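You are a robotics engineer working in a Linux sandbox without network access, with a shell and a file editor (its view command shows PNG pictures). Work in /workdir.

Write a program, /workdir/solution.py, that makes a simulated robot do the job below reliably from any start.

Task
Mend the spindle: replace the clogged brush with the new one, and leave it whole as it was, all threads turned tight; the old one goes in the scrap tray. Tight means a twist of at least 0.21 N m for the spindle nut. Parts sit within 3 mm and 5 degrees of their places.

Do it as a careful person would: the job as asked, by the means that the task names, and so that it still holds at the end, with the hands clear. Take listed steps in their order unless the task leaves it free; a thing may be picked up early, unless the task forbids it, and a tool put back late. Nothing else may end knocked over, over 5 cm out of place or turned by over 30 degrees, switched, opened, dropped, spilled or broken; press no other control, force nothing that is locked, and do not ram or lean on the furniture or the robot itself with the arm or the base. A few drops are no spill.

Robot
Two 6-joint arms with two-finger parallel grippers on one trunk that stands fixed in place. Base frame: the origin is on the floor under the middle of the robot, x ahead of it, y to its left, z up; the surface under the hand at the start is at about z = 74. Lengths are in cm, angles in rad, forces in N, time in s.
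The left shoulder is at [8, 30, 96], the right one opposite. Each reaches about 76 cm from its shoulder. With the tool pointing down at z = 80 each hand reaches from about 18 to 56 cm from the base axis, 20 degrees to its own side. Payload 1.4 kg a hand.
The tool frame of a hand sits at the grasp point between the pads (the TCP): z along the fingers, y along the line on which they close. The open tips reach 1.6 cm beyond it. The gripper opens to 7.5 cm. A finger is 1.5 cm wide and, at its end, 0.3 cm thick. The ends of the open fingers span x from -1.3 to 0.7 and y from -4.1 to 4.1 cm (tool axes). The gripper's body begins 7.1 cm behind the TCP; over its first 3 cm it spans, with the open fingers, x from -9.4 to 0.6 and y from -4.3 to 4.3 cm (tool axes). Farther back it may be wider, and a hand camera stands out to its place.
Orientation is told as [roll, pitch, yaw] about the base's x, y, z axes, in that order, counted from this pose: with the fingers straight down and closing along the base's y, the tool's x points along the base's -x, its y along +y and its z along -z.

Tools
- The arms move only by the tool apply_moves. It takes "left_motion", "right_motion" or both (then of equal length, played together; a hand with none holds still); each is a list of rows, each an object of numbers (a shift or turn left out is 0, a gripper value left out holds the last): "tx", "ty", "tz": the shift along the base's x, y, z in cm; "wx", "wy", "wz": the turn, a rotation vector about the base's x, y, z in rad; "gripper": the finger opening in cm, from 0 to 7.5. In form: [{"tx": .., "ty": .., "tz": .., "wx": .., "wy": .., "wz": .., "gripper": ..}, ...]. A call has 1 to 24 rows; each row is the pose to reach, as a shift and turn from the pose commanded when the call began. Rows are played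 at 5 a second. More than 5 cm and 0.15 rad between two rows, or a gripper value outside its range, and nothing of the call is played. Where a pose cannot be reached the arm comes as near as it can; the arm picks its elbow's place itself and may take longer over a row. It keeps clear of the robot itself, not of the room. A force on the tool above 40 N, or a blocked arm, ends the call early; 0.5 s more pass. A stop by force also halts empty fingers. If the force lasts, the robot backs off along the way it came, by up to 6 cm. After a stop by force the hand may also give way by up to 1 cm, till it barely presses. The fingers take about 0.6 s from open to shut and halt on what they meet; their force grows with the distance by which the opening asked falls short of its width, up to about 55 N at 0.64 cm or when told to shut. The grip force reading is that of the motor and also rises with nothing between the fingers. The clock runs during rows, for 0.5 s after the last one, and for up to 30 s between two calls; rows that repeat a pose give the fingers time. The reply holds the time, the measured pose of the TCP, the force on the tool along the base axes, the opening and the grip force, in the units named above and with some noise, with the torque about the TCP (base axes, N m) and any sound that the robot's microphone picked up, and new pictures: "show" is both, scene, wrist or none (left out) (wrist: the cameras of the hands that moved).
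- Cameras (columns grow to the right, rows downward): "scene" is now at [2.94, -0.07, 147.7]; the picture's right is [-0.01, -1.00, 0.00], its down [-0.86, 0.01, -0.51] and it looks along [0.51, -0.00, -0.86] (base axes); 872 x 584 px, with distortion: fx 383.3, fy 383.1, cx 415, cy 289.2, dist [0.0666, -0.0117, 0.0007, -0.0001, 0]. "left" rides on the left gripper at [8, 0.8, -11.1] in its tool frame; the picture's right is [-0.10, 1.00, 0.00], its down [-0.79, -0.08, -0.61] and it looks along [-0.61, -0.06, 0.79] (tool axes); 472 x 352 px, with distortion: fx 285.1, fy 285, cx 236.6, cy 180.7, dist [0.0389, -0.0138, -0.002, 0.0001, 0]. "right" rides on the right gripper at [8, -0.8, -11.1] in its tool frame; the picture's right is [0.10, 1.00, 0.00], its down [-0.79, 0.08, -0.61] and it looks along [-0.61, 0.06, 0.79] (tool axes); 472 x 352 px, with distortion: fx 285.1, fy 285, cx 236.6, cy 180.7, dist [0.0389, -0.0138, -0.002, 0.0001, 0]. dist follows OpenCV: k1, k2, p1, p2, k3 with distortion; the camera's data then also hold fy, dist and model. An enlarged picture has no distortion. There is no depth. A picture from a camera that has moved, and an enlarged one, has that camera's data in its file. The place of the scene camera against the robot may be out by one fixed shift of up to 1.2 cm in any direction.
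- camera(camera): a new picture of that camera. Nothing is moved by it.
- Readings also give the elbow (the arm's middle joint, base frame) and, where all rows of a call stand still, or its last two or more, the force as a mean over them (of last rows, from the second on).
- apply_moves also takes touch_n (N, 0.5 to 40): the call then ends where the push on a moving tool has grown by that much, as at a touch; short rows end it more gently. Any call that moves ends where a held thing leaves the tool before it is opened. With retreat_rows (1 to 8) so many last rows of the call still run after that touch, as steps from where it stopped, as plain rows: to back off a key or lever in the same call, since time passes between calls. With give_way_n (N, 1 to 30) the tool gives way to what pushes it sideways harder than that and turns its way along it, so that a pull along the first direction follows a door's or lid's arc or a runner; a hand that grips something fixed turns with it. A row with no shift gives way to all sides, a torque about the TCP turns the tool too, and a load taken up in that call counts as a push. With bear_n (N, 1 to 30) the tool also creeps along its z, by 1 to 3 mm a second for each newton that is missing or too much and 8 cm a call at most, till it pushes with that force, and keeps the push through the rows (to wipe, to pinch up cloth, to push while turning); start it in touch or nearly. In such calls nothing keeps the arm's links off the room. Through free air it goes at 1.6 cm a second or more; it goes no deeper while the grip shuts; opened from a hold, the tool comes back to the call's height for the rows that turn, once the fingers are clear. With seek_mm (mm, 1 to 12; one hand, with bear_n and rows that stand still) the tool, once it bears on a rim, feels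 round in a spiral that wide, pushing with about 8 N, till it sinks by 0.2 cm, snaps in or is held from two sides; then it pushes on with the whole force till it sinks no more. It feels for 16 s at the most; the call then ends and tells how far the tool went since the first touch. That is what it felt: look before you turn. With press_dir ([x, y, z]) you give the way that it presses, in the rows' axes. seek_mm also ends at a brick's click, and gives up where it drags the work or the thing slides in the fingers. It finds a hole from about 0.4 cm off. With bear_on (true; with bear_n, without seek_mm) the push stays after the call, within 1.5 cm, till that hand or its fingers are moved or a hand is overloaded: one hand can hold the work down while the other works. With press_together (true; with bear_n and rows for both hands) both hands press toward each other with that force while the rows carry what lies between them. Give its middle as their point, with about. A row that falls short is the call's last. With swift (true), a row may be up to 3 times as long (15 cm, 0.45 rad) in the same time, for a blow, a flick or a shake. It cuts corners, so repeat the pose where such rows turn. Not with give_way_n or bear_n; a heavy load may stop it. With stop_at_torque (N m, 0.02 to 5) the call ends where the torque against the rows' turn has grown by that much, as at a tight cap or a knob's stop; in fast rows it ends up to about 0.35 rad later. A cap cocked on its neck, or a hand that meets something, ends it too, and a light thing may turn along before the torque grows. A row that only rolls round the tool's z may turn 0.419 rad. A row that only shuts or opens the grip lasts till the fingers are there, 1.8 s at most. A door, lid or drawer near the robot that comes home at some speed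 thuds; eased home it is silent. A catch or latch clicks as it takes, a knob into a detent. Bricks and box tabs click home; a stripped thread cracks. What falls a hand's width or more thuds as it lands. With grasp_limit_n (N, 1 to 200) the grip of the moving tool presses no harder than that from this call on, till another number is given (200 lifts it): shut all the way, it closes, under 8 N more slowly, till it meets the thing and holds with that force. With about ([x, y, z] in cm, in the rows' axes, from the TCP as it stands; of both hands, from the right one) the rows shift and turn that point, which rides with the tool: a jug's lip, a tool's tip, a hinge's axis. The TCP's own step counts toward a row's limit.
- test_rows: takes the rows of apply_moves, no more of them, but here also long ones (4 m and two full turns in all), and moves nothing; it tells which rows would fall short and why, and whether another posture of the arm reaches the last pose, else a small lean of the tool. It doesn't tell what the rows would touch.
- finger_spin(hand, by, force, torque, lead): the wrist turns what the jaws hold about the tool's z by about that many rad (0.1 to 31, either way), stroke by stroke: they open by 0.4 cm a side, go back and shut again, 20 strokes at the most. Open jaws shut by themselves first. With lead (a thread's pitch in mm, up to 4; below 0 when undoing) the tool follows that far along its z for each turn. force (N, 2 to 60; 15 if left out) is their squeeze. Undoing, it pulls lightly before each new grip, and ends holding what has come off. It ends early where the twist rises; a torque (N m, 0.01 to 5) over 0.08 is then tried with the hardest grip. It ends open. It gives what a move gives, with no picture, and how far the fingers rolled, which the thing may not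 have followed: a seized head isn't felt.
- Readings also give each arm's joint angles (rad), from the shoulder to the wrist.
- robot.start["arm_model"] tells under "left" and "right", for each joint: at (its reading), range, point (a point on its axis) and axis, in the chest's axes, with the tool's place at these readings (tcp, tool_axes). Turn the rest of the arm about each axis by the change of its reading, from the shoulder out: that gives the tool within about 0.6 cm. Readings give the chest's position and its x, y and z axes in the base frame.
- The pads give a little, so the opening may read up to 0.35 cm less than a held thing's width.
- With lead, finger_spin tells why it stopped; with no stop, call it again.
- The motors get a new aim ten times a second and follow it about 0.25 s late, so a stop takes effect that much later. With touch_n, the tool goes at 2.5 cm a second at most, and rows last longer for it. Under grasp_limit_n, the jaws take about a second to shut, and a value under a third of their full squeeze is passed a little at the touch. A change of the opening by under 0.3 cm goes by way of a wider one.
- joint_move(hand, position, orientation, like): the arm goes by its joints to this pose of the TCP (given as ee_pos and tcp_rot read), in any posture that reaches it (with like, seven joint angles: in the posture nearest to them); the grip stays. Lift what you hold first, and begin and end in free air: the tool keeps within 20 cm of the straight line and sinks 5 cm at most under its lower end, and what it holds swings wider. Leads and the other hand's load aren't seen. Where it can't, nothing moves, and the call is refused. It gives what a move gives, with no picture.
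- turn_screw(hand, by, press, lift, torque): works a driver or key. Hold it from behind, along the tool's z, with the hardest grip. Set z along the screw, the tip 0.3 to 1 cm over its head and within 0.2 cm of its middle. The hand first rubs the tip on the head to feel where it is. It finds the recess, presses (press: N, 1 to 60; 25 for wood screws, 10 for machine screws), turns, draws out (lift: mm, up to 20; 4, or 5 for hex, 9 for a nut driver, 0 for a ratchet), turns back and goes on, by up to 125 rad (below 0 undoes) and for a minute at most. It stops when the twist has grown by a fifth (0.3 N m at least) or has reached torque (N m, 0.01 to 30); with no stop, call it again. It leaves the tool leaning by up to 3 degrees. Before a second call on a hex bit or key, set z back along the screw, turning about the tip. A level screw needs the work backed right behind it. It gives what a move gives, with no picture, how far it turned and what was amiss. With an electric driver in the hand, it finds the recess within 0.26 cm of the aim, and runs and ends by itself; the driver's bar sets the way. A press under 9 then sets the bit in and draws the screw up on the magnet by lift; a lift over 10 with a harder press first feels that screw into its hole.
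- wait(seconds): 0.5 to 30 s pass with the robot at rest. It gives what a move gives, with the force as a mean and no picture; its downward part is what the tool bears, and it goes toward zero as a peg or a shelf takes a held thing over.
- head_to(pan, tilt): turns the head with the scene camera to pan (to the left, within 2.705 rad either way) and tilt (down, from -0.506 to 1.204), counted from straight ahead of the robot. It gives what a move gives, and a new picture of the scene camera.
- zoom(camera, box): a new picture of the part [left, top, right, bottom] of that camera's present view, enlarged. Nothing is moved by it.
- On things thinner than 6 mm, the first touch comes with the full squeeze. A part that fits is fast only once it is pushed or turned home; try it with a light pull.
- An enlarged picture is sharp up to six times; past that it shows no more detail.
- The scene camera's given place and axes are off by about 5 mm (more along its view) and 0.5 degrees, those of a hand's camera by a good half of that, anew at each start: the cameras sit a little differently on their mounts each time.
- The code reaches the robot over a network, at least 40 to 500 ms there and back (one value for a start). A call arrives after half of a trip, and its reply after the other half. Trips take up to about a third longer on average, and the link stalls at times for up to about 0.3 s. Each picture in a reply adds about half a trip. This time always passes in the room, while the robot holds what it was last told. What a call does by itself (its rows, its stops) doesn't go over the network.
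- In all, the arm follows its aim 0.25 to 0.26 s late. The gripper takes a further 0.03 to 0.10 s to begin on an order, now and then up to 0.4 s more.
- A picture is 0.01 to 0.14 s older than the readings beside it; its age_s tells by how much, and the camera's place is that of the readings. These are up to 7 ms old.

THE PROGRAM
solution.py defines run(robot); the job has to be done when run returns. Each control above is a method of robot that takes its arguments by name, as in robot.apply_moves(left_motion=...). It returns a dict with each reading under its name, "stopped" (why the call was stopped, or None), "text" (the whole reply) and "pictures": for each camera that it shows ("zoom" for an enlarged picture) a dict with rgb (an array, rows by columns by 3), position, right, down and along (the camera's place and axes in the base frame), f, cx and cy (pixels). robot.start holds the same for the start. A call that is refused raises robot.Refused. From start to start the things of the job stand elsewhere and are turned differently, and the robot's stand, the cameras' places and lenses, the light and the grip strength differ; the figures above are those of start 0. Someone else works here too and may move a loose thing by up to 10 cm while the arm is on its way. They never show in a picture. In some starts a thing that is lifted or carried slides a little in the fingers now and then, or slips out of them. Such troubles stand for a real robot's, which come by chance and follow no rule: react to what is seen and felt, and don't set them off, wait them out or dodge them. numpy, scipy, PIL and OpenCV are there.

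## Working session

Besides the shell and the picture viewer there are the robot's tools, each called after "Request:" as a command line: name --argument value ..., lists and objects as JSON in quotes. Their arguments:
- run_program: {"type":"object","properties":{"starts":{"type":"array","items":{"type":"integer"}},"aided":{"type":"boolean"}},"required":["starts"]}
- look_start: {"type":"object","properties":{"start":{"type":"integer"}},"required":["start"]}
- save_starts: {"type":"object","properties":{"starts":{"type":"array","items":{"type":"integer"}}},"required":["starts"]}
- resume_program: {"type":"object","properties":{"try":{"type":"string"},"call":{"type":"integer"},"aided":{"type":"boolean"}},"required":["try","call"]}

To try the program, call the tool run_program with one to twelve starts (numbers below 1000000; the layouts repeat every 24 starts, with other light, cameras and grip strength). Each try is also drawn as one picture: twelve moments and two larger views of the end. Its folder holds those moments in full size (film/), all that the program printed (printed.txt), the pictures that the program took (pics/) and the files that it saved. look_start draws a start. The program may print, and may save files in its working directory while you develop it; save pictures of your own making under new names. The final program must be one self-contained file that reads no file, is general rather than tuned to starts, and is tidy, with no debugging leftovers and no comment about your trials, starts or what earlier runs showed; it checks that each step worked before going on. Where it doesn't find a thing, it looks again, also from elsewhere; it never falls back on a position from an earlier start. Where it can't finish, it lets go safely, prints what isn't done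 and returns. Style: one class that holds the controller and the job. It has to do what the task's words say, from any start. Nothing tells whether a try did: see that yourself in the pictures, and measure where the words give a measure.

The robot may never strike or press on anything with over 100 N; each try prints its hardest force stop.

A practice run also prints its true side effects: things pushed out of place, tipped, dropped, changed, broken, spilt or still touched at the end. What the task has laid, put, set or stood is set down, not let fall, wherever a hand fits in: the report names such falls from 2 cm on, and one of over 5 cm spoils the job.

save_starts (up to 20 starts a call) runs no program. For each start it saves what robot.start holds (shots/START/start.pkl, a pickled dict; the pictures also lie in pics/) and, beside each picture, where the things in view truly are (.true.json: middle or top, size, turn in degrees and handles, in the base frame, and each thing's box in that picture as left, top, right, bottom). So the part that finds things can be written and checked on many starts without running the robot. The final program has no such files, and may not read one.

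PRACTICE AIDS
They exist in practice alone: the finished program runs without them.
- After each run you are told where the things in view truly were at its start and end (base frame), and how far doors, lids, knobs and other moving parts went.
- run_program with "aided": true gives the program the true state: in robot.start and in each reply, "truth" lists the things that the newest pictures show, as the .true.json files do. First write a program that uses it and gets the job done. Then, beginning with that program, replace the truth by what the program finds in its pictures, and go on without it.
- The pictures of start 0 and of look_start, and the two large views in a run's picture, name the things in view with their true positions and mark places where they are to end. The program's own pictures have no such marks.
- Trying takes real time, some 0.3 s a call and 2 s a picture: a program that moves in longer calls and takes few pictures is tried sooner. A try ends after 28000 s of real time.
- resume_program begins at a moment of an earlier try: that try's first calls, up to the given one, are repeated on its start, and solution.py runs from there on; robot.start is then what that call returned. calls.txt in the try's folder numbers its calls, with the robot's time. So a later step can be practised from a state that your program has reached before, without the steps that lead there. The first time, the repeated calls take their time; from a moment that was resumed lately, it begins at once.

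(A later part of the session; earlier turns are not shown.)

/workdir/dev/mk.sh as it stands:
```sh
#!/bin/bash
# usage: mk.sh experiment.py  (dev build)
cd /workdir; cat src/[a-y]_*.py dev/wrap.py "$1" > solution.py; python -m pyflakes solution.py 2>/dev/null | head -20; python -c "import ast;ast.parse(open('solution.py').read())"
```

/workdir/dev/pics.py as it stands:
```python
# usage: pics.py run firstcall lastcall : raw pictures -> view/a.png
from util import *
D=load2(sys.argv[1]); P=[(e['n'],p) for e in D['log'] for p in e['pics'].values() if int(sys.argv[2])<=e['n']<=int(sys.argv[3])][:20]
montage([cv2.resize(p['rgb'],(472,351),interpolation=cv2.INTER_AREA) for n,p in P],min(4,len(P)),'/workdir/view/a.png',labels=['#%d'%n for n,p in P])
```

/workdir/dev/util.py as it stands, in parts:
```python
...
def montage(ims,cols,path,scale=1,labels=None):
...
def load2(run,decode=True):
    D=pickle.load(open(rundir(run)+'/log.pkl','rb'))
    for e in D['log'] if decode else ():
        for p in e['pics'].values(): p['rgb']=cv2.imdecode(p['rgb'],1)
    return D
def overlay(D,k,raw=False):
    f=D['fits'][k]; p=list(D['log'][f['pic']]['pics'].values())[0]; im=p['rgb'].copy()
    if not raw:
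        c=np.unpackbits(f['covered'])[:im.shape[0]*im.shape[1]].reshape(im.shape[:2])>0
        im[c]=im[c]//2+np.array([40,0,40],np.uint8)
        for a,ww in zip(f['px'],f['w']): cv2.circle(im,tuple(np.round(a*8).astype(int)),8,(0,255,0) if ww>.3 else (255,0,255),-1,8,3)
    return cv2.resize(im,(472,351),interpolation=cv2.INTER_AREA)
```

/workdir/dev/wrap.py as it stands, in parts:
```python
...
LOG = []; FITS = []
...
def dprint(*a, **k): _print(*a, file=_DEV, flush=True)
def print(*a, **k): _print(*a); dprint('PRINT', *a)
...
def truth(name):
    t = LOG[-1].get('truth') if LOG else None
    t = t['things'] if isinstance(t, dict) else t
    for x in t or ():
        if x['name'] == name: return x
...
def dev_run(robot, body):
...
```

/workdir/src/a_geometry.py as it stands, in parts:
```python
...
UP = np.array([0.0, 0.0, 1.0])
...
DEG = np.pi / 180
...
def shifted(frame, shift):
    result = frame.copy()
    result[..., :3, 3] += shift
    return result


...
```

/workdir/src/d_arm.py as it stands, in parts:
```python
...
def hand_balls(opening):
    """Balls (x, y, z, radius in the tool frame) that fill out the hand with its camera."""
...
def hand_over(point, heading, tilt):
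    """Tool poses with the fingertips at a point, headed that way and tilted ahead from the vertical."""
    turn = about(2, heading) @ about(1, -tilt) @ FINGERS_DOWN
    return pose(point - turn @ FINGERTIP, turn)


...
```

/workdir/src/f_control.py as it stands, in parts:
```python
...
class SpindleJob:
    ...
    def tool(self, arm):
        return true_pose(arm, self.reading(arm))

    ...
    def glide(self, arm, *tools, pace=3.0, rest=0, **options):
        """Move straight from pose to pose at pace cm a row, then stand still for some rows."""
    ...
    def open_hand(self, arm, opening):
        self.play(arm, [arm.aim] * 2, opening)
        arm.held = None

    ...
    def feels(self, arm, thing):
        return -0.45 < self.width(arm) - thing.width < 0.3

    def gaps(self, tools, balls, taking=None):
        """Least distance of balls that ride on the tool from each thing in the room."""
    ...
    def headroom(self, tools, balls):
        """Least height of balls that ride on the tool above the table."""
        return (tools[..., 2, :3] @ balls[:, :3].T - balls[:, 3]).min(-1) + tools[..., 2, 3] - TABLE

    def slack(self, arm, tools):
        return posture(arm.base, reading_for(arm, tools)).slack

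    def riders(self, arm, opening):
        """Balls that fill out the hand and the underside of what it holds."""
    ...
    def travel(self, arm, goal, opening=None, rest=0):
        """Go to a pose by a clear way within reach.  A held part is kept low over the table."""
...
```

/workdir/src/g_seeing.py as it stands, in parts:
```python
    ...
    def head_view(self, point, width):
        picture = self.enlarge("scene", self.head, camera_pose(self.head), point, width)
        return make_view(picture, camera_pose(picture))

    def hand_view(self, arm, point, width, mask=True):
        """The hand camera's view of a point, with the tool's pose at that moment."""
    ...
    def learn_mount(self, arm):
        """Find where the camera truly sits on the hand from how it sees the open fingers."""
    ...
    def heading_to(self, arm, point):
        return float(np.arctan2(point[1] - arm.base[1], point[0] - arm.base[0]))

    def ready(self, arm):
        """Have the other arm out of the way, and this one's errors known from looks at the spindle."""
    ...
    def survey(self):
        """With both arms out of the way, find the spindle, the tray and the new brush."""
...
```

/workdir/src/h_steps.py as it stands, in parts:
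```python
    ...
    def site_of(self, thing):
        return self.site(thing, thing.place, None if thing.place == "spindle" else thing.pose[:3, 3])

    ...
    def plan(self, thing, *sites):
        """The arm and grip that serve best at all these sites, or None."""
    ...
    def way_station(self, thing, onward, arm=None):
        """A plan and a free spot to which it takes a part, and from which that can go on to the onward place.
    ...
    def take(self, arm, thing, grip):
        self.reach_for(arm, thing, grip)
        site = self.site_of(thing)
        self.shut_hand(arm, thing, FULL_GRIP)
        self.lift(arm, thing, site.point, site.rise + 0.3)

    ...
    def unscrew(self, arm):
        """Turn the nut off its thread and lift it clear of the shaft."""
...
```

```bash
cd /workdir && cat > dev/e7.py <<'EOF'
def exp(r):
    j = SpindleJob(r); rng = np.random.default_rng(int(abs(r.start['left_ee_pos'][0]*1000+r.start['right_ee_pos'][1]*77)))
    for arm in j.arms: j.learn_mount(arm)
    j.survey(); LOG[-1]['tag'] = 'survey0'
    def drop(arm):
        thing = arm.held
        for _ in range(300):
            spot = j.spindle[:3, 3] + np.r_[rng.uniform(-10, 8), rng.uniform(-20, 20), 0]
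            if np.linalg.norm(spot - j.spindle[:3, 3]) < (8 if thing is j.nut else 12): continue
            goal = hand_over(spot + UP * rng.uniform(7, 15), j.heading_to(arm, spot) + rng.uniform(-1.3, 1.3), rng.uniform(-50, 70) * DEG)
            if j.slack(arm, goal) > 0.05 and j.gaps(goal, j.riders(arm, 7.5)).min() > 1 and j.headroom(goal, hand_balls(7.5)) > 2:
                try: j.travel(arm, goal); break
                except Setback as e: dprint('setback', e); 
                if not j.feels(arm, thing): break
        j.open_hand(arm, 7.5); thing.place = 'lost'; thing.pose = None
    for thing in j.parts:
        try:
            if thing is j.nut:
                arm = j.way_station(thing, 'spindle')[0].arm; j.unscrew(arm)
            else:
                p = j.plan(thing, j.site_of(thing)); arm = p.arm; j.take(arm, thing, p.grip)
            drop(arm)
        except Setback as e:
            dprint('setback', e); j.open_hand(arm, 7.5); thing.place = 'lost'; j.glide(arm, shifted(j.tool(arm), UP * 5))
    j.survey(); LOG[-1]['tag'] = 'survey1'
    T = {t.name: truth(t.name) for t in j.parts}
    for n, t in T.items(): print(n, t and (t['centre'], t['yaw'], t['tilt']))
    for n, t in T.items():
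        if t: j.head_view(np.array(t['centre']), 18); LOG[-1]['tag'] = 'head ' + n
    def look(arm, goal, point, width, tag):
        j.travel(arm, goal, 7.5, rest=2); v = j.hand_view(arm, point, width); LOG[-1]['tag'] = tag; LOG[-1]['view'] = (v.pose, v.tool)
    for arm in j.arms:
        j.ready(arm)
        for n, t in T.items():
            if not t: continue
            c = np.array(t['centre'])
            if (c[1] > j.spindle[1, 3]) != (arm.name == 'left'): continue
            for up, width in ((15, 60), (6, 16)):
                for aside in (0, .5, -.5, 1, -1):
                    goal = hand_over(c + UP * up, j.heading_to(arm, c) + aside, 15 * DEG)
                    if j.slack(arm, goal) > 0.03 and j.gaps(goal, hand_balls(7.5)).min() > 1:
                        try: look(arm, goal, c, width, 'hand%d %s' % (up, n))
                        except Setback as e: dprint('setback', e)
                        break
    LOG[-1]['job'] = dict(spindle=j.spindle, tray=j.tray, leaflet=j.leaflet and vars(j.leaflet))
def run(robot): dev_run(robot, exp)
EOF
dev/mk.sh dev/e7.py
```

```text
(no output)
```

Request:
run_program --starts '[12,13,14,15,16,17,18,19,20,21,22,23]' --aided true

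```text
start 12: the program ran to its end; ended at 269 s after 139 calls; force stops 0; side effects: bh worn was dropped, not set down; picture: runs/015_start12/film.png
truly, at the start (base frame, cm): new brush middle [45.2, -21.4, 76.0], turned 92.0 degrees; clamp flange middle [44.3, -1.0, 87.7], turned -90.0 degrees; spindle nut middle [44.3, -1.0, 89.1], turned -90.0 degrees; clogged brush middle [44.3, -1.0, 85.2], turned -90.0 degrees; scrap top [30.4, 8.6, 74.4], turned -86.0 degrees; brass thumb nut middle [38.5, 51.5, 74.8], turned -90.0 degrees; brass thumb nut middle [45.1, 51.5, 74.8], turned -90.0 degrees; scrap tray middle [30.4, 8.6, 75.6], turned -86.0 degrees; finger pad middle [30.8, 53.4, 75.5], turned -90.0 degrees; leaflet middle [64.0, 3.9, 87.3], turned -79.0 degrees; gripper finger middle [30.8, 63.9, 78.0], turned -90.0 degrees
truly, at the end (base frame, cm): new brush middle [39.5, 17.6, 76.0], turned 133.0 degrees; clamp flange middle [44.3, -8.0, 75.4], turned 13.0 degrees; spindle nut middle [37.7, -5.9, 74.8], turned 14.0 degrees; clogged brush middle [55.3, -16.8, 76.0], turned -32.0 degrees; scrap top [30.3, 8.5, 74.4], turned -86.0 degrees; leaflet middle [64.2, 4.0, 87.3], turned -78.0 degrees; finger pad middle [30.8, 53.4, 75.5], turned -90.0 degrees; brass thumb nut middle [38.5, 51.5, 74.8], turned -90.0 degrees; brass thumb nut middle [45.1, 51.5, 74.8], turned -90.0 degrees; gripper finger middle [30.8, 63.9, 78.0], turned -90.0 degrees; scrap tray middle [30.3, 8.5, 75.6], turned -86.0 degrees; gripper finger middle [30.8, 82.1, 78.0], turned 90.0 degrees
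spindle nut ([37.7, -5.9, 74.8], 14.0, 0)
clamp flange ([44.3, -8.0, 75.4], 13.0, 153)
clogged brush ([55.3, -16.8, 76.0], -32.0, 180)
new brush ([39.5, 17.6, 76.0], 133.0, 0)
DEV real 438 s cpu 7 s calls 139

start 13: the program ran to its end; ended at 231 s after 104 calls; force stops 0; side effects: bh brush on the floor; bh worn was dropped, not set down; picture: runs/015_start13/film.png
truly, at the start (base frame, cm): new brush middle [33.5, -20.4, 76.0], turned -68.0 degrees; clamp flange middle [39.3, -6.0, 87.7], turned -90.0 degrees; spindle nut middle [39.3, -6.0, 89.1], turned -90.0 degrees; clogged brush middle [39.3, -6.0, 85.2], turned -90.0 degrees; scrap top [33.5, 14.3, 74.4], turned -72.0 degrees; brass thumb nut middle [40.1, 46.5, 74.8], turned -90.0 degrees; scrap tray middle [33.5, 14.3, 75.6], turned -72.0 degrees; brass thumb nut middle [33.5, 46.5, 74.8], turned -90.0 degrees; leaflet middle [57.7, -14.6, 87.3], turned -94.0 degrees; finger pad middle [25.8, 48.4, 75.5], turned -90.0 degrees
truly, at the end (base frame, cm): new brush middle [24.7, 1.8, 76.8], turned 136.0 degrees; clogged brush middle [48.2, 3.5, 76.9], turned 52.0 degrees; scrap top [33.3, 14.6, 74.4], turned -72.0 degrees; scrap tray middle [33.3, 14.6, 75.6], turned -72.0 degrees; finger pad middle [25.8, 48.4, 75.5], turned -90.0 degrees; brass thumb nut middle [33.5, 46.5, 74.8], turned -90.0 degrees; brass thumb nut middle [40.1, 46.5, 74.8], turned -90.0 degrees; gripper finger middle [25.8, 58.9, 78.0], turned -90.0 degrees; leaflet middle [58.1, -14.6, 87.3], turned -95.0 degrees; gripper finger middle [25.8, 77.1, 78.0], turned 90.0 degrees
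CRASH Setback('there is no clear way for the hand')   File "solution.py", line 762, in travel
    raise Setback("there is no clear way for the hand")

DEV real 352 s cpu 5 s calls 104

start 14: the program ran to its end; ended at 242 s after 128 calls; force stops 0; side effects: none; picture: runs/015_start14/film.png
truly, at the start (base frame, cm): new brush middle [36.5, -15.5, 76.0], turned 15.0 degrees; clamp flange middle [39.3, 4.0, 87.7], turned -90.0 degrees; spindle nut middle [39.3, 4.0, 89.1], turned -90.0 degrees; clogged brush middle [39.3, 4.0, 85.2], turned -90.0 degrees; scrap top [25.8, 16.5, 74.4], turned -109.0 degrees; scrap tray middle [25.8, 16.5, 75.6], turned -109.0 degrees; brass thumb nut middle [40.1, 56.5, 74.8], turned -90.0 degrees; leaflet middle [59.2, 7.2, 87.3], turned -84.0 degrees; gripper finger middle [25.8, 68.9, 78.0], turned -90.0 degrees
truly, at the end (base frame, cm): new brush middle [39.2, -17.2, 76.8], turned 57.0 degrees; clamp flange middle [49.3, -10.7, 74.5], turned -86.0 degrees; spindle nut middle [37.1, 11.7, 74.8], turned 0.0 degrees; clogged brush middle [18.6, 33.4, 76.8], turned 161.0 degrees; scrap top [25.5, 16.4, 74.4], turned -110.0 degrees; finger pad middle [25.8, 58.4, 75.5], turned -90.0 degrees; brass thumb nut middle [33.5, 56.5, 74.8], turned -90.0 degrees; leaflet middle [59.5, 7.2, 87.3], turned -85.0 degrees; scrap tray middle [25.5, 16.4, 75.6], turned -110.0 degrees; gripper finger middle [25.8, 68.9, 78.0], turned -90.0 degrees
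spindle nut ([37.1, 11.7, 74.8], 0.0, 0)
clamp flange ([49.3, -10.7, 74.5], -86.0, 0)
clogged brush ([18.6, 33.4, 76.8], 161.0, 90)
new brush ([39.2, -17.2, 76.8], 57.0, 90)
DEV real 400 s cpu 7 s calls 128

start 15: the program ran to its end; ended at 7 s after 7 calls; force stops 0; side effects: none; picture: runs/015_start15/film.png
truly, at the start (base frame, cm): new brush middle [33.3, -13.7, 76.0], turned 104.0 degrees; clamp flange middle [44.3, -1.0, 87.7], turned -90.0 degrees; spindle nut middle [44.3, -1.0, 89.1], turned -90.0 degrees; clogged brush middle [44.3, -1.0, 85.2], turned -90.0 degrees; scrap top [35.2, 13.5, 74.4], turned -83.0 degrees; scrap tray middle [35.2, 13.5, 75.6], turned -83.0 degrees; brass thumb nut middle [38.5, 51.5, 74.8], turned -90.0 degrees; brass thumb nut middle [45.1, 51.5, 74.8], turned -90.0 degrees; finger pad middle [30.8, 53.4, 75.5], turned -90.0 degrees; leaflet middle [62.5, -12.2, 87.3], turned -91.0 degrees
truly, at the end (base frame, cm): new brush middle [33.3, -13.7, 76.0], turned 104.0 degrees; clamp flange middle [44.3, -1.0, 87.7], turned -90.0 degrees; spindle nut middle [44.3, -1.0, 89.1], turned -90.0 degrees; clogged brush middle [44.3, -1.0, 85.2], turned -90.0 degrees; scrap top [35.2, 13.5, 74.4], turned -83.0 degrees; finger pad middle [30.8, 53.4, 75.5], turned -90.0 degrees; brass thumb nut middle [38.5, 51.5, 74.8], turned -90.0 degrees; brass thumb nut middle [45.1, 51.5, 74.8], turned -90.0 degrees; gripper finger middle [30.8, 63.9, 78.0], turned -90.0 degrees; scrap tray middle [35.2, 13.5, 75.6], turned -83.0 degrees; gripper finger middle [30.8, 82.1, 78.0], turned 90.0 degrees
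CRASH TypeError("'NoneType' object is not subscriptable")   File "solution.py", line 987, in free_spots
    away = spots[:, :3] - self.spindle[:3, 3]
                          ~~~~~~~~~~~~^^^^^^^

DEV real 19 s cpu 1 s calls 7

start 16: the program ran to its end; ended at 286 s after 129 calls; force stops 0; side effects: bh worn was dropped, not set down; picture: runs/015_start16/film.png
truly, at the start (base frame, cm): new brush middle [33.0, -7.3, 76.0], turned -31.0 degrees; clamp flange middle [44.3, 4.0, 87.7], turned -90.0 degrees; spindle nut middle [44.3, 4.0, 89.1], turned -90.0 degrees; clogged brush middle [44.3, 4.0, 85.2], turned -90.0 degrees; scrap top [46.5, 24.5, 74.4], turned -109.0 degrees; scrap tray middle [46.5, 24.5, 75.6], turned -109.0 degrees; leaflet middle [70.4, 5.8, 87.3], turned -94.0 degrees; gripper finger middle [30.8, 68.9, 78.0], turned -90.0 degrees
truly, at the end (base frame, cm): new brush middle [44.2, 27.6, 76.4], turned 110.0 degrees; clamp flange middle [48.4, -16.8, 74.5], turned -147.0 degrees; clogged brush middle [43.7, 15.9, 76.0], turned 35.0 degrees; scrap top [46.1, 24.9, 74.4], turned -108.0 degrees; finger pad middle [30.8, 58.4, 75.5], turned -90.0 degrees; brass thumb nut middle [38.5, 56.5, 74.8], turned -90.0 degrees; leaflet middle [70.4, 5.8, 87.3], turned -94.0 degrees; scrap tray middle [46.1, 24.9, 75.6], turned -108.0 degrees; brass thumb nut middle [45.1, 56.5, 74.8], turned -90.0 degrees; gripper finger middle [30.8, 68.9, 78.0], turned -90.0 degrees
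spindle nut None
clamp flange ([48.4, -16.8, 74.5], -147.0, 180)
clogged brush ([43.7, 15.9, 76.0], 35.0, 180)
new brush ([44.2, 27.6, 76.4], 110.0, 180)
DEV real 456 s cpu 7 s calls 129

start 17: the program ran to its end; ended at 263 s after 130 calls; force stops 0; side effects: bh worn was dropped, not set down; picture: runs/015_start17/film.png
truly, at the start (base frame, cm): new brush middle [46.1, -4.7, 76.0], turned -66.0 degrees; clamp flange middle [49.3, 9.0, 87.7], turned -90.0 degrees; spindle nut middle [49.3, 9.0, 89.1], turned -90.0 degrees; clogged brush middle [49.3, 9.0, 85.2], turned -90.0 degrees; scrap top [51.3, 25.8, 74.4], turned -81.0 degrees; scrap tray middle [51.3, 25.8, 75.6], turned -81.0 degrees; leaflet middle [71.3, -0.4, 87.3], turned -88.0 degrees
truly, at the end (base frame, cm): new brush middle [35.4, 35.8, 76.0], turned 150.0 degrees; clamp flange middle [59.1, -9.0, 74.5], turned -96.0 degrees; spindle nut middle [45.3, -0.7, 74.8], turned -123.0 degrees; clogged brush middle [41.1, 12.8, 76.0], turned -127.0 degrees; scrap top [51.3, 25.8, 74.4], turned -81.0 degrees; leaflet middle [71.3, -0.4, 87.3], turned -88.0 degrees; scrap tray middle [51.3, 25.8, 75.6], turned -81.0 degrees; finger pad middle [35.8, 63.4, 75.5], turned -90.0 degrees; brass thumb nut middle [43.5, 61.5, 74.8], turned -90.0 degrees; brass thumb nut middle [50.1, 61.5, 74.8], turned -90.0 degrees; gripper finger middle [35.8, 73.9, 78.0], turned -90.0 degrees
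spindle nut ([45.3, -0.7, 74.8], -123.0, 0)
clamp flange ([59.1, -9.0, 74.5], -96.0, 0)
clogged brush ([41.1, 12.8, 76.0], -127.0, 0)
new brush ([35.4, 35.8, 76.0], 150.0, 180)
DEV real 412 s cpu 7 s calls 130

start 18: the program ran to its end; ended at 246 s after 134 calls; force stops 0; side effects: none; picture: runs/015_start18/film.png
truly, at the start (base frame, cm): new brush middle [47.9, 2.6, 76.0], turned -165.0 degrees; clamp flange middle [39.3, -1.0, 87.7], turned -90.0 degrees; spindle nut middle [39.3, -1.0, 89.1], turned -90.0 degrees; clogged brush middle [39.3, -1.0, 85.2], turned -90.0 degrees; scrap top [23.8, 9.6, 74.4], turned -65.0 degrees; brass thumb nut middle [40.1, 51.5, 74.8], turned -90.0 degrees; brass thumb nut middle [33.5, 51.5, 74.8], turned -90.0 degrees; scrap tray middle [23.8, 9.6, 75.6], turned -65.0 degrees; leaflet middle [65.5, 3.3, 87.3], turned -95.0 degrees; gripper finger middle [25.8, 63.9, 78.0], turned -90.0 degrees
truly, at the end (base frame, cm): new brush middle [36.5, 22.3, 76.8], turned -89.0 degrees; clamp flange middle [42.8, 14.1, 76.1], turned 11.0 degrees; spindle nut middle [46.2, 14.6, 74.8], turned -61.0 degrees; clogged brush middle [41.5, 9.5, 76.0], turned 63.0 degrees; scrap top [23.6, 9.6, 74.4], turned -66.0 degrees; finger pad middle [25.8, 53.4, 75.5], turned -90.0 degrees; brass thumb nut middle [33.5, 51.5, 74.8], turned -90.0 degrees; brass thumb nut middle [40.1, 51.5, 74.8], turned -90.0 degrees; leaflet middle [65.5, 3.3, 87.3], turned -95.0 degrees; scrap tray middle [23.6, 9.6, 75.6], turned -66.0 degrees; gripper finger middle [25.8, 63.9, 78.0], turned -90.0 degrees
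spindle nut ([46.2, 14.6, 74.8], -61.0, 0)
clamp flange ([42.8, 14.1, 76.1], 11.0, 90)
clogged brush ([41.5, 9.5, 76.0], 63.0, 0)
new brush ([36.5, 22.3, 76.8], -89.0, 90)
DEV real 417 s cpu 7 s calls 134

start 19: the program ran to its end; ended at 216 s after 112 calls; force stops 0; side effects: none; picture: runs/015_start19/film.png
truly, at the start (base frame, cm): new brush middle [49.3, -19.6, 76.0], turned -14.0 degrees; clamp flange middle [49.3, 9.0, 87.7], turned -90.0 degrees; spindle nut middle [49.3, 9.0, 89.1], turned -90.0 degrees; clogged brush middle [49.3, 9.0, 85.2], turned -90.0 degrees; scrap top [46.8, 27.4, 74.4], turned -97.0 degrees; scrap tray middle [46.8, 27.4, 75.6], turned -97.0 degrees; leaflet middle [67.9, 9.2, 87.3], turned -93.0 degrees
truly, at the end (base frame, cm): new brush middle [53.2, -2.1, 76.0], turned -36.0 degrees; clamp flange middle [49.3, 9.0, 87.7], turned -98.0 degrees; spindle nut middle [49.3, 9.0, 89.8], turned -36.0 degrees; clogged brush middle [49.3, 9.0, 85.2], turned -91.0 degrees; scrap top [46.8, 27.4, 74.4], turned -97.0 degrees; finger pad middle [35.8, 63.4, 75.5], turned -90.0 degrees; scrap tray middle [46.8, 27.4, 75.6], turned -97.0 degrees; brass thumb nut middle [43.5, 61.5, 74.8], turned -90.0 degrees; gripper finger middle [35.8, 73.9, 78.0], turned -90.0 degrees
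spindle nut ([49.3, 9.0, 89.8], -36.0, 0)
clamp flange ([49.3, 9.0, 87.7], -98.0, 0)
clogged brush ([49.3, 9.0, 85.2], -91.0, 0)
new brush ([53.2, -2.1, 76.0], -36.0, 0)
DEV real 351 s cpu 6 s calls 112

start 20: the program ran to its end; ended at 294 s after 140 calls; force stops 0; side effects: bh worn was dropped, not set down; picture: runs/015_start20/film.png
truly, at the start (base frame, cm): new brush middle [41.0, -1.4, 76.0], turned 104.0 degrees; clamp flange middle [49.3, 9.0, 87.7], turned -90.0 degrees; spindle nut middle [49.3, 9.0, 89.1], turned -90.0 degrees; clogged brush middle [49.3, 9.0, 85.2], turned -90.0 degrees; scrap top [48.4, 29.8, 74.4], turned -108.0 degrees; scrap tray middle [48.4, 29.8, 75.6], turned -108.0 degrees; leaflet middle [69.9, 11.6, 87.3], turned -88.0 degrees
truly, at the end (base frame, cm): new brush middle [36.1, 17.3, 76.8], turned -55.0 degrees; clamp flange middle [46.0, 21.0, 74.5], turned -127.0 degrees; spindle nut middle [41.7, 18.7, 74.8], turned -29.0 degrees; clogged brush middle [57.1, 13.6, 76.3], turned -26.0 degrees; scrap top [48.4, 29.8, 74.4], turned -108.0 degrees; leaflet middle [69.9, 11.6, 87.3], turned -88.0 degrees; finger pad middle [35.8, 63.4, 75.5], turned -90.0 degrees; scrap tray middle [48.4, 29.8, 75.6], turned -108.0 degrees; brass thumb nut middle [43.5, 61.5, 74.8], turned -90.0 degrees; brass thumb nut middle [50.1, 61.5, 74.8], turned -90.0 degrees; gripper finger middle [35.8, 73.9, 78.0], turned -90.0 degrees
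spindle nut ([41.7, 18.7, 74.8], -29.0, 0)
clamp flange ([46.0, 21.0, 74.5], -127.0, 180)
clogged brush ([57.1, 13.6, 76.3], -26.0, 166)
new brush ([36.1, 17.3, 76.8], -55.0, 90)
DEV real 506 s cpu 7 s calls 140

start 21: the program ran to its end; ended at 270 s after 137 calls; force stops 0; side effects: bh nut on the floor; bh worn was dropped, not set down; picture: runs/015_start21/film.png
truly, at the start (base frame, cm): new brush middle [35.7, -12.3, 76.0], turned -146.0 degrees; clamp flange middle [44.3, 4.0, 87.7], turned -90.0 degrees; spindle nut middle [44.3, 4.0, 89.1], turned -90.0 degrees; clogged brush middle [44.3, 4.0, 85.2], turned -90.0 degrees; scrap top [42.2, 21.7, 74.4], turned -59.0 degrees; scrap tray middle [42.2, 21.7, 75.6], turned -59.0 degrees; brass thumb nut middle [38.5, 56.5, 74.8], turned -90.0 degrees; brass thumb nut middle [45.1, 56.5, 74.8], turned -90.0 degrees; leaflet middle [66.9, -5.9, 87.3], turned -97.0 degrees; gripper finger middle [30.8, 68.9, 78.0], turned -90.0 degrees
truly, at the end (base frame, cm): new brush middle [80.3, -49.9, 76.8], turned -5.0 degrees; clamp flange middle [54.6, 1.2, 74.5], turned -101.0 degrees; clogged brush middle [45.1, -12.6, 76.7], turned -73.0 degrees; scrap top [42.2, 21.7, 74.4], turned -59.0 degrees; leaflet middle [66.9, -5.9, 87.3], turned -97.0 degrees; finger pad middle [30.8, 58.4, 75.5], turned -90.0 degrees; brass thumb nut middle [38.5, 56.5, 74.8], turned -90.0 degrees; brass thumb nut middle [45.1, 56.5, 74.8], turned -90.0 degrees; scrap tray middle [42.2, 21.7, 75.6], turned -59.0 degrees; gripper finger middle [30.8, 68.9, 78.0], turned -90.0 degrees
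spindle nut None
clamp flange ([54.6, 1.2, 74.5], -101.0, 180)
clogged brush ([45.1, -12.6, 76.7], -73.0, 90)
new brush ([80.3, -49.9, 76.8], -5.0, 90)
DEV real 442 s cpu 7 s calls 137

start 22: the program ran to its end; ended at 251 s after 134 calls; force stops 0; side effects: bh worn was dropped, not set down; picture: runs/015_start22/film.png
truly, at the start (base frame, cm): new brush middle [33.8, -22.7, 76.0], turned -167.0 degrees; clamp flange middle [44.3, -6.0, 87.7], turned -90.0 degrees; spindle nut middle [44.3, -6.0, 89.1], turned -90.0 degrees; clogged brush middle [44.3, -6.0, 85.2], turned -90.0 degrees; scrap top [38.2, 11.6, 74.4], turned -97.0 degrees; brass thumb nut middle [38.5, 46.5, 74.8], turned -90.0 degrees; brass thumb nut middle [45.1, 46.5, 74.8], turned -90.0 degrees; scrap tray middle [38.2, 11.6, 75.6], turned -97.0 degrees; finger pad middle [30.8, 48.4, 75.5], turned -90.0 degrees; leaflet middle [67.2, -17.3, 87.3], turned -82.0 degrees; gripper finger middle [30.8, 58.9, 78.0], turned -90.0 degrees
truly, at the end (base frame, cm): new brush middle [42.5, -17.2, 76.0], turned 10.0 degrees; clamp flange middle [51.2, -21.0, 74.5], turned -129.0 degrees; spindle nut middle [38.6, -19.7, 74.8], turned 3.0 degrees; clogged brush middle [55.1, -24.2, 76.0], turned -48.0 degrees; scrap top [38.2, 11.6, 74.4], turned -97.0 degrees; finger pad middle [30.8, 48.4, 75.5], turned -90.0 degrees; leaflet middle [67.2, -17.3, 87.3], turned -81.0 degrees; brass thumb nut middle [38.5, 46.5, 74.8], turned -90.0 degrees; gripper finger middle [30.8, 58.9, 78.0], turned -90.0 degrees; brass thumb nut middle [45.1, 46.5, 74.8], turned -90.0 degrees; scrap tray middle [38.2, 11.6, 75.6], turned -97.0 degrees; gripper finger middle [30.8, 77.1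, 78.0], turned 90.0 degrees
spindle nut ([38.6, -19.7, 74.8], 3.0, 0)
clamp flange ([51.2, -21.0, 74.5], -129.0, 0)
clogged brush ([55.1, -24.2, 76.0], -48.0, 180)
new brush ([42.5, -17.2, 76.0], 10.0, 180)
DEV real 410 s cpu 7 s calls 134

start 23: the program ran to its end; ended at 243 s after 130 calls; force stops 0; side effects: bh worn was dropped, not set down; picture: runs/015_start23/film.png
truly, at the start (base frame, cm): new brush middle [41.7, -22.4, 76.0], turned 39.0 degrees; clamp flange middle [44.3, -6.0, 87.7], turned -90.0 degrees; spindle nut middle [44.3, -6.0, 89.1], turned -90.0 degrees; clogged brush middle [44.3, -6.0, 85.2], turned -90.0 degrees; scrap top [29.3, 0.7, 74.4], turned -125.0 degrees; brass thumb nut middle [38.5, 46.5, 74.8], turned -90.0 degrees; brass thumb nut middle [45.1, 46.5, 74.8], turned -90.0 degrees; finger pad middle [30.8, 48.4, 75.5], turned -90.0 degrees; leaflet middle [65.4, -12.4, 87.3], turned -97.0 degrees; scrap tray middle [29.3, 0.7, 75.6], turned -125.0 degrees
truly, at the end (base frame, cm): new brush middle [34.6, -17.7, 76.0], turned 39.0 degrees; clamp flange middle [46.4, 9.2, 74.5], turned -67.0 degrees; spindle nut middle [44.9, 12.4, 74.8], turned -4.0 degrees; clogged brush middle [44.8, 4.7, 76.0], turned -123.0 degrees; scrap top [29.3, 0.7, 74.4], turned -125.0 degrees; scrap tray middle [29.3, 0.7, 75.6], turned -125.0 degrees; finger pad middle [30.8, 48.4, 75.5], turned -90.0 degrees; brass thumb nut middle [38.5, 46.5, 74.8], turned -90.0 degrees; gripper finger middle [30.8, 58.9, 78.0], turned -90.0 degrees; brass thumb nut middle [45.1, 46.5, 74.8], turned -90.0 degrees; leaflet middle [65.4, -12.4, 87.3], turned -97.0 degrees; gripper finger middle [30.8, 77.1, 78.0], turned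 90.0 degrees
spindle nut ([44.9, 12.4, 74.8], -4.0, 0)
clamp flange ([46.4, 9.2, 74.5], -67.0, 0)
clogged brush ([44.8, 4.7, 76.0], -123.0, 0)
new brush ([34.6, -17.7, 76.0], 39.0, 0)
DEV real 409 s cpu 6 s calls 130
```

```bash
cd /workdir; cat runs/015_start15/dev.txt | head -12 | cut -c1-200; echo ----; grep -n 'setback\|STOPPED' runs/015_start*/dev.txt | cut -c1-260; echo; grep -n -B14 -m1 'setback' runs/015_start19/dev.txt | cut -c1-250
```

```text
   fit0 #1 learn_mount sup 0.89 n 76 d [-0.44  0.06  0.45] deg [ 0.23  0.04 -0.13] sd [0.01 0.01 0.02] [0.16 0.17 0.18]
   fit1 #2 learn_mount sup 0.94 n 76 d [-0.4  -0.15  0.09] deg [-0.03  0.05 -0.02] sd [0.01 0.01 0.02] [0.16 0.17 0.18]
#2 t=0.0 survey []
   fit2 #7 survey sup 0.47 n 450 d [-0.01  0.14  0.  ] deg [-0.    0.    1.01] sd [0.01 0.   0.01] [0.01 0.01 0.08]
Traceback (most recent call last):
  File "solution.py", line 1340, in dev_run
    try: body(Spy(robot))
         ~~~~^^^^^^^^^^^^
  File "solution.py", line 1384, in exp
    arm = j.way_station(thing, 'spindle')[0].arm; j.unscrew(arm)
          ~~~~~~~~~~~~~^^^^^^^^^^^^^^^^^^
  File "solution.py", line 995, in way_station
----
runs/015_start12/dev.txt:64:   #84 t=174.4 STOPPED=None TEXT ['heard: thud']
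runs/015_start12/dev.txt:74:   #92 t=188.9 STOPPED=None TEXT ['heard: thud']
runs/015_start12/dev.txt:84:   #100 t=205.2 STOPPED=None TEXT ['heard: thud']
runs/015_start14/dev.txt:61:   #80 t=162.8 STOPPED=None TEXT ['heard: thud']
runs/015_start14/dev.txt:87:   #104 t=205.8 STOPPED=None TEXT ['heard: thud']
runs/015_start16/dev.txt:61:   #80 t=186.1 STOPPED=None TEXT ['heard: thud']
runs/015_start16/dev.txt:80:   #96 t=221.1 STOPPED=None TEXT ['heard: thud']
runs/015_start18/dev.txt:61:   #80 t=165.0 STOPPED=None TEXT ['heard: thud']
runs/015_start19/dev.txt:59:setback the spindle nut has left the fingers
runs/015_start19/dev.txt:68:setback the clamp flange has left the fingers
runs/015_start19/dev.txt:73:setback the clogged brush is not seen on the shaft
runs/015_start19/dev.txt:74:   #90 t=178.2 STOPPED=None TEXT ['left hand out of reach, approached as far as the arm can: row 4 (row 4: joint 4 at its end (1 is at the shoulder); short by 0.7 cm and 0.0 rad)']
runs/015_start20/dev.txt:76:   #96 t=213.1 STOPPED=None TEXT ['heard: thud']
runs/015_start20/dev.txt:93:   #112 t=247.2 STOPPED=None TEXT ['heard: thud']
runs/015_start21/dev.txt:74:   #97 t=197.7 STOPPED=None TEXT ['heard: thud, thud, thud']
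runs/015_start21/dev.txt:83:   #104 t=209.6 STOPPED=None TEXT ['heard: thud']
runs/015_start22/dev.txt:61:   #80 t=166.5 STOPPED=None TEXT ['heard: thud']
runs/015_start22/dev.txt:71:   #88 t=180.0 STOPPED=None TEXT ['heard: thud']
runs/015_start22/dev.txt:81:   #96 t=195.1 STOPPED=None TEXT ['heard: thud']
runs/015_start22/dev.txt:89:   #104 t=209.0 STOPPED=None TEXT ['heard: thud']
runs/015_start23/dev.txt:61:   #80 t=166.6 STOPPED=None TEXT ['heard: thud']
runs/015_start23/dev.txt:71:   #88 t=180.2 STOPPED=None TEXT ['heard: thud']
runs/015_start23/dev.txt:81:   #96 t=195.5 STOPPED=None TEXT ['heard: thud']
runs/015_start23/dev.txt:84:setback the new brush is not where it was

45-  #60 swing [np.float64(-1.8484416567449395), np.float64(0.9440851464459875), '.', np.float64(0.20943951023931956), 0.28] ->  t 124.4 tip [-0.2  -0.11 15.25] rot [-0.061, -0.204, 1.014] F [-3.6, 2.2, -1.1] T [-0.1, -0.21, -0.04] w 2.69 29.4
46-  #62 swing [np.float64(0.9364700361460638), np.float64(-1.8484416567449395), '.', np.float64(0.20943951023931956), 0.33] ->  t 128.7 tip [ 0.05  0.04 15.41] rot [0.033, -0.225, -1.785] F [-3.8, 1.3, -0.6] T [0.0, -0.03, 0.03] w 4.18 0.1
47-  #63 shut_hand ['spindle nut', 30] ->  t 130.6 tip [ 0.03  0.05 15.36] rot [0.028, -0.225, -1.784] F [3.2, -1.8, 1.9] T [0.09, 0.11, 0.02] w 2.67 29.5
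48-  #64 swing [np.float64(-1.8484416567449395), np.float64(0.9440851464459875), '.', np.float64(0.20943951023931956), 0.28] ->  t 133.8 tip [-0.2  -0.15 15.31] rot [-0.065, -0.206, 1.015] F [1.8, -0.7, 1.0] T [0.08, 0.16, -0.06] w 2.68 28.3
49-  #66 swing [np.float64(0.9336004487461054), np.float64(-1.8484416567449395), '.', np.float64(0.20943951023931956), 0.33] ->  t 138.0 tip [ 0.11  0.08 15.4 ] rot [0.03, -0.225, -1.778] F [-2.2, 0.2, -0.5] T [-0.01, -0.04, 0.01] w 4.17 0.0
50-  #67 shut_hand ['spindle nut', 30] ->  t 139.7 tip [ 0.02  0.06 15.47] rot [0.026, -0.224, -1.782] F [1.8, -0.3, 1.2] T [-0.03, 0.01, 0.01] w 2.73 29.2
51-  #68 swing [np.float64(-1.8484416567449395), np.float64(0.9440851464459875), '.', np.float64(0.20943951023931956), 0.28] ->  t 142.9 tip [-0.22 -0.17 15.44] rot [-0.061, -0.201, 1.009] F [1.2, -0.8, 1.4] T [0.07, 0.13, -0.02] w 2.73 28.5
52-  #70 swing [np.float64(0.9375905783140359), np.float64(-1.8484416567449395), '.', np.float64(0.20943951023931956), 0.33] ->  t 146.9 tip [ 0.02  0.08 15.46] rot [0.026, -0.225, -1.779] F [-1.9, 1.1, -0.8] T [0.0, -0.05, 0.01] w 4.11 0.0
53-  #71 shut_hand ['spindle nut', 30] ->  t 148.9 tip [ 0.03  0.08 15.45] rot [0.03, -0.225, -1.784] F [-1.9, 0.3, -0.1] T [-0.01, 0.14, 0.01] w 2.73 29.3
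54-  #72 swing [np.float64(-1.8484416567449395), np.float64(0.9440851464459875), '.', np.float64(0.20943951023931956), 0.28] ->  t 152.0 tip [-0.16 -0.16 15.41] rot [-0.065, -0.204, 1.018] F [1.0, -0.7, 0.2] T [-0.01, -0.02, -0.05] w 2.73 29.1
55-  #74 swing [np.float64(0.9374203675154902), np.float64(-0.452178255149476), '.', np.float64(0.20943951023931956), 0.33] ->  t 155.2 tip [ 0.01  0.15 15.25] rot [-0.021, -0.251, -0.374] F [-8.8, 3.7, -2.3] T [-0.04, -0.06, 0.06] w 4.11 0.1
56-  #75 shut_hand ['spindle nut', 200] ->  t 156.6 tip [-0.07 -0.1  15.34] rot [-0.032, -0.255, -0.377] F [2.6, -1.0, 1.1] T [0.0, 0.05, 0.05] w 2.68 50.0
57-  #76 nudge ['.'] ->  t 158.6 tip [-0.15 -0.08 16.01] rot [-0.03, -0.255, -0.379] F [-3.0, 0.7, -1.5] T [-0.04, -0.01, 0.0] w 2.68 50.4
58-  #77 glide ['.'] ->  held [-0.03 -0.03 17.34] lean [-0.08  0.1 ] true [49.3, 9.0, 89.8] 0 t 160.1 tip [-0.18 -0.11 17.62] rot [-0.031, -0.257, -0.379] F [-2.4, 1.0, -0.8] T [0.01, -0.02, 0.0] w 0.0 26.1
59:setback the spindle nut has left the fingers
```

```bash
cd /workdir && python dev/pics.py 15:15 0 20 && python - <<'EOF'
import cv2
im=cv2.imread('/workdir/view/a.png'); print(im.shape)
EOF
```

```text
(702, 1888, 3)
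```

```bash
cd /workdir && python - <<'EOF'
import sys; sys.path.insert(0,'dev')
from util import *
D=load2('15:19',False)
for e in D['log'][72:79]:
    t=[x for x in e['truth'] if x['name']=='spindle nut']
    print(e['n'],e['call'],e['time_s'],t and (t[0]['centre'],t[0]['yaw']),e['left_grip_width'],e['left_grip_force'],e['left_ee_pos'],e['left_contact_force'])
D=load2('15:15')
a=overlay(D,2,True); f=D['fits'][2]; p=list(D['log'][f['pic']]['pics'].values())[0]; im=p['rgb'].copy(); im2=im.copy()
for a,ww in zip(f['px'],f['w']): cv2.circle(im2,tuple(np.round(a*8).astype(int)),8,(0,255,0) if ww>.3 else (255,0,255),-1,8,3)
print(im.shape)
montage([im[:,200:700],im2[:,200:700]],2,'view/a.png')
EOF
grep -v '^  File\|^    ' runs/015_start13/dev.txt | tail -8 | cut -c1-250; grep -A14 Traceback runs/015_start13/dev.txt | grep File
```

```text
73 apply_moves 153.2 ([49.3, 9.0, 89.8], -32.0) 4.11 0.0 [49.17, 8.05, 91.43] [0.5, -1.0, -0.7]
74 apply_moves 155.2 ([49.3, 9.0, 89.8], -32.0) 4.11 0.1 [48.87, 8.82, 91.26] [-8.8, 3.7, -2.3]
75 apply_moves 156.6 ([49.3, 9.0, 89.8], -32.0) 2.68 50.0 [48.79, 8.59, 91.35] [2.6, -1.0, 1.1]
76 apply_moves 158.6 ([49.2, 9.0, 90.5], -32.0) 2.68 50.4 [48.7, 8.61, 92.02] [-3.0, 0.7, -1.5]
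77 apply_moves 160.1 ([49.3, 9.0, 89.8], -33.0) 0.0 26.1 [48.66, 8.6, 93.64] [-2.4, 1.0, -0.8]
78 apply_moves 161.5 ([49.3, 9.0, 89.8], -33.0) 7.49 0.0 [48.74, 8.61, 93.53] [1.5, -0.3, -0.1]
79 apply_moves 162.9 ([49.3, 9.0, 89.8], -33.0) 7.49 0.1 [50.94, 7.68, 99.14] [-1.8, 0.4, -2.9]
(583, 872, 3)
   fit16 #102 inspect_grip sup 0.81 n 70 d [ 0.02 -0.06  0.  ] deg [-0.4   0.18  0.06] sd [0.05 0.02 0.03] [0.31 0.34 1.  ]
  #102 inspect_grip [] ->  held [ -6.08 -14.39   4.66] lean [0.68 0.71] true [33.5, -20.5, 80.7] 1 t 225.0 tip [ -5.91 -14.3    5.92] rot [-0.004, -0.194, 0.381] F [-0.3, -0.5, -0.3] T [-0.03, 0.05, 0.0] w 5.24 58.3
#104 t=231.3 survey []
Traceback (most recent call last):
<run_path>.Setback: there is no clear way for the hand
PRINT CRASH Setback('there is no clear way for the hand')   File "solution.py", line 762, in travel

PRINT DEV real 352 s cpu 5 s calls 104
  File "solution.py", line 1340, in dev_run
  File "solution.py", line 1390, in exp
  File "solution.py", line 1353, in g
  File "solution.py", line 918, in survey
  File "solution.py", line 787, in park
```

View /workdir/view/a.png

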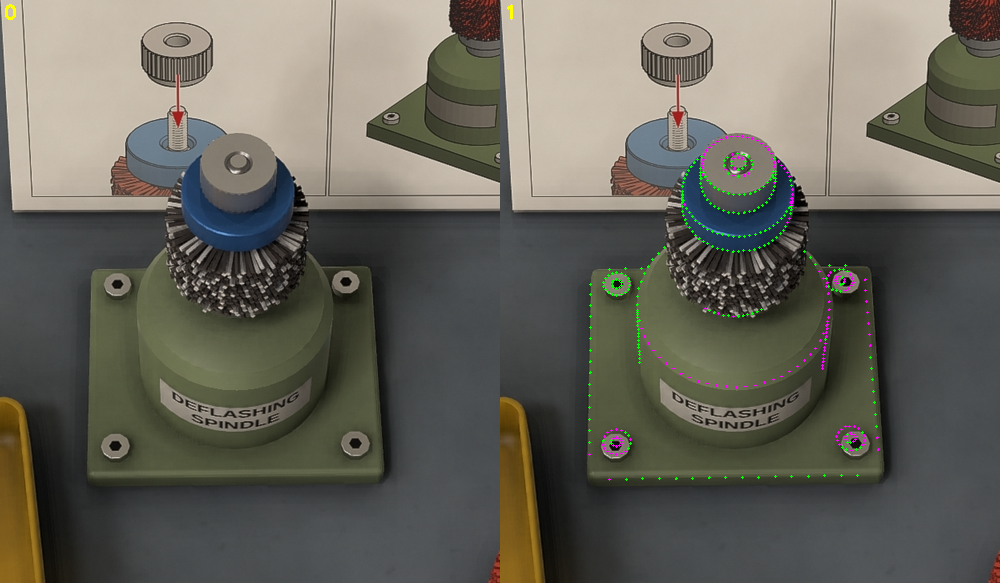

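```bash
cd /workdir && cat > dev/t14.py <<'EOF'
# montage of tagged pictures: t14.py RUN tagprefix starts...
from util import *
ims=[];L=[]
for s in sys.argv[3:]:
    D=load2(sys.argv[1]+':'+s)
    for e in D['log']:
        t=e.get('tag','')
        if any(t.startswith(x) for x in sys.argv[2].split(',')) and e['pics']:
            n=t.split(' ',1)[1]; tr=[x for x in e['truth'] if x['name']==n]
            p=list(e['pics'].values())[0]; ims.append(cv2.resize(p['rgb'],(315,234),interpolation=cv2.INTER_AREA)); L.append('%s %s %s'%(s,n.split()[0][:5],tr[0]['tilt'] if tr else '?'))
montage(ims[:30],6,'/workdir/view/a.png',labels=L)
EOF
python dev/t14.py 15 hand6 12 14 16 17 18 20 21 22 23
```

```text
(no output)
```

View /workdir/view/a.png

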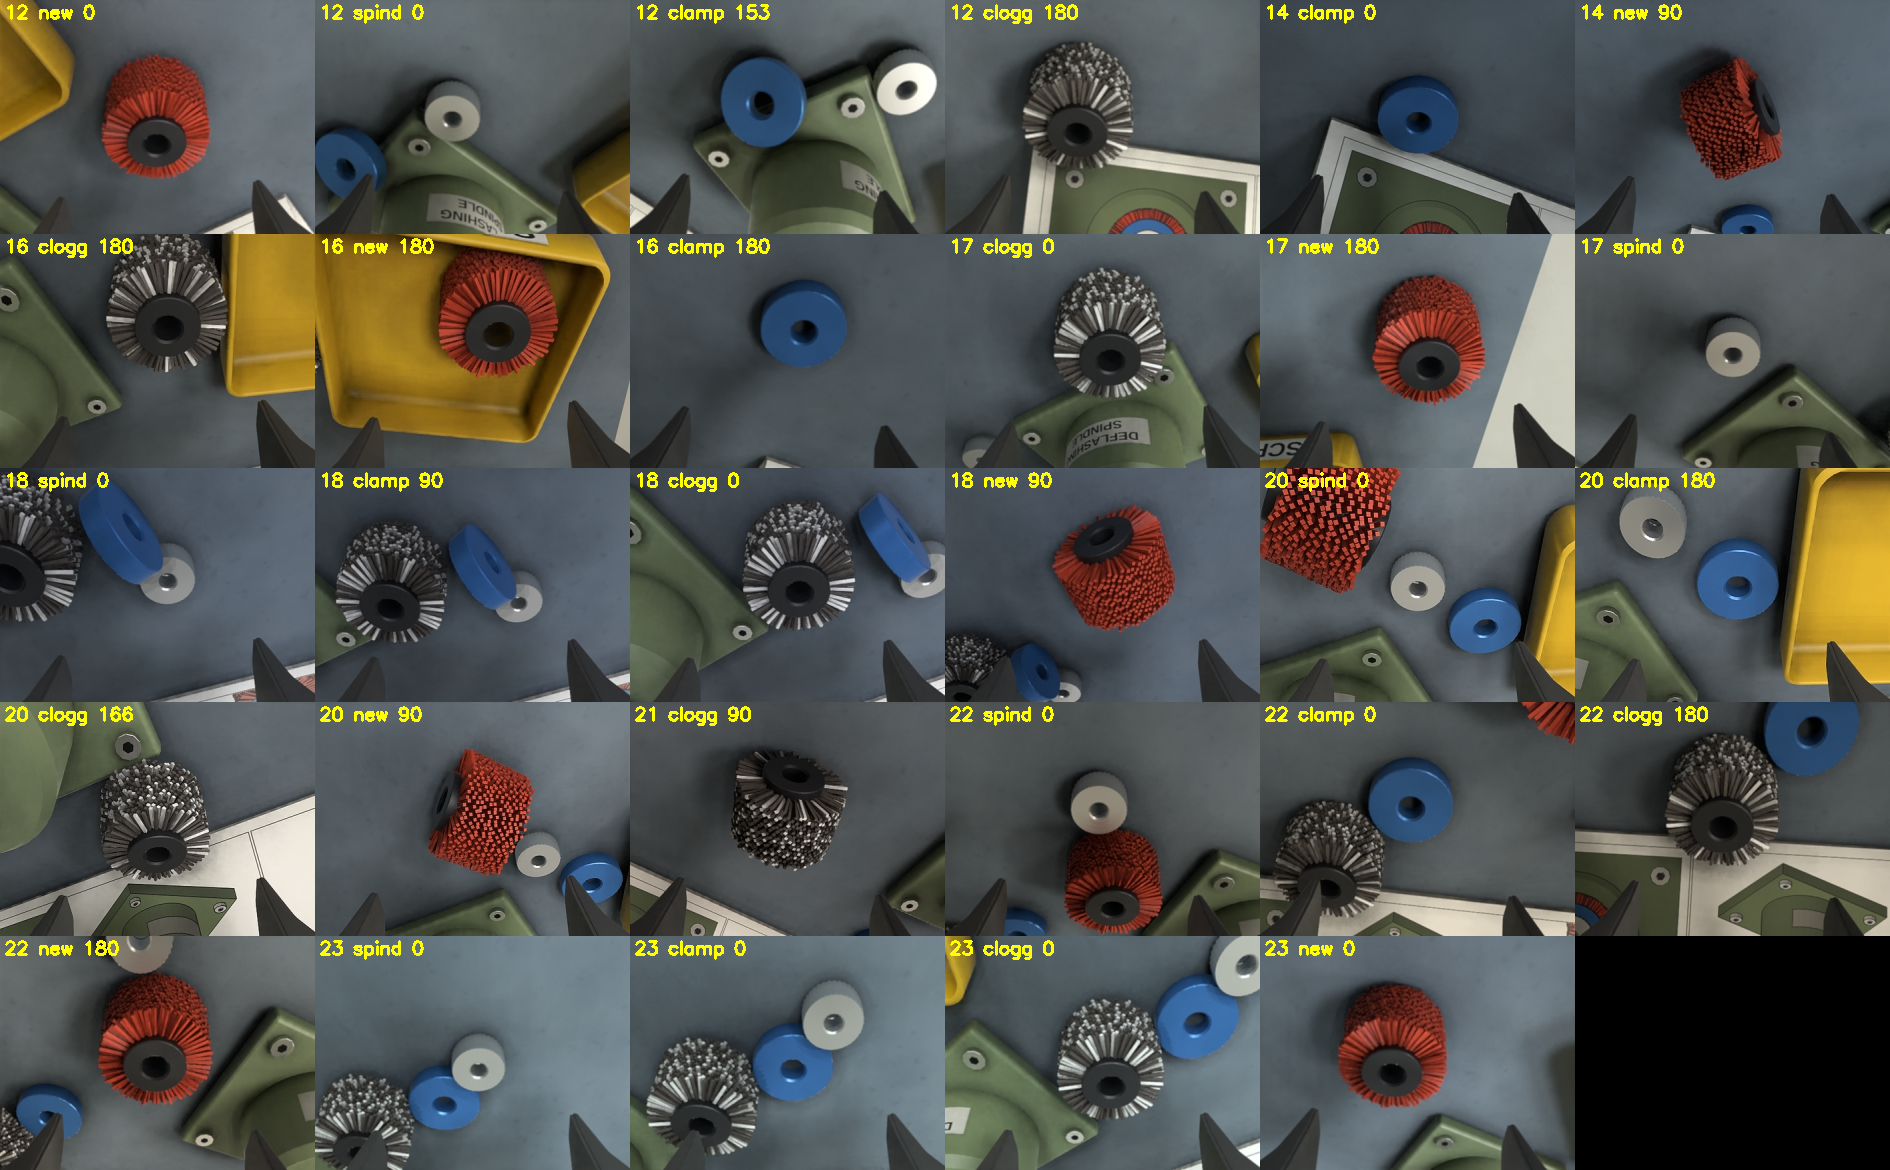

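```bash
cd /workdir
python - <<'EOF'
import sys; sys.path.insert(0,'dev')
from util import *
ims=[]
for s in (12,16,18,21):
    D=load2('15:%d'%s)
    k=[i for i,e in enumerate(D['log']) if e.get('tag')=='survey1'][0]
    p=list(D['log'][k]['pics'].values())[0]; ims.append(p['rgb'])
montage(ims,2,'view/a.png',labels=[12,16,18,21])
EOF
```

```text
(no output)
```

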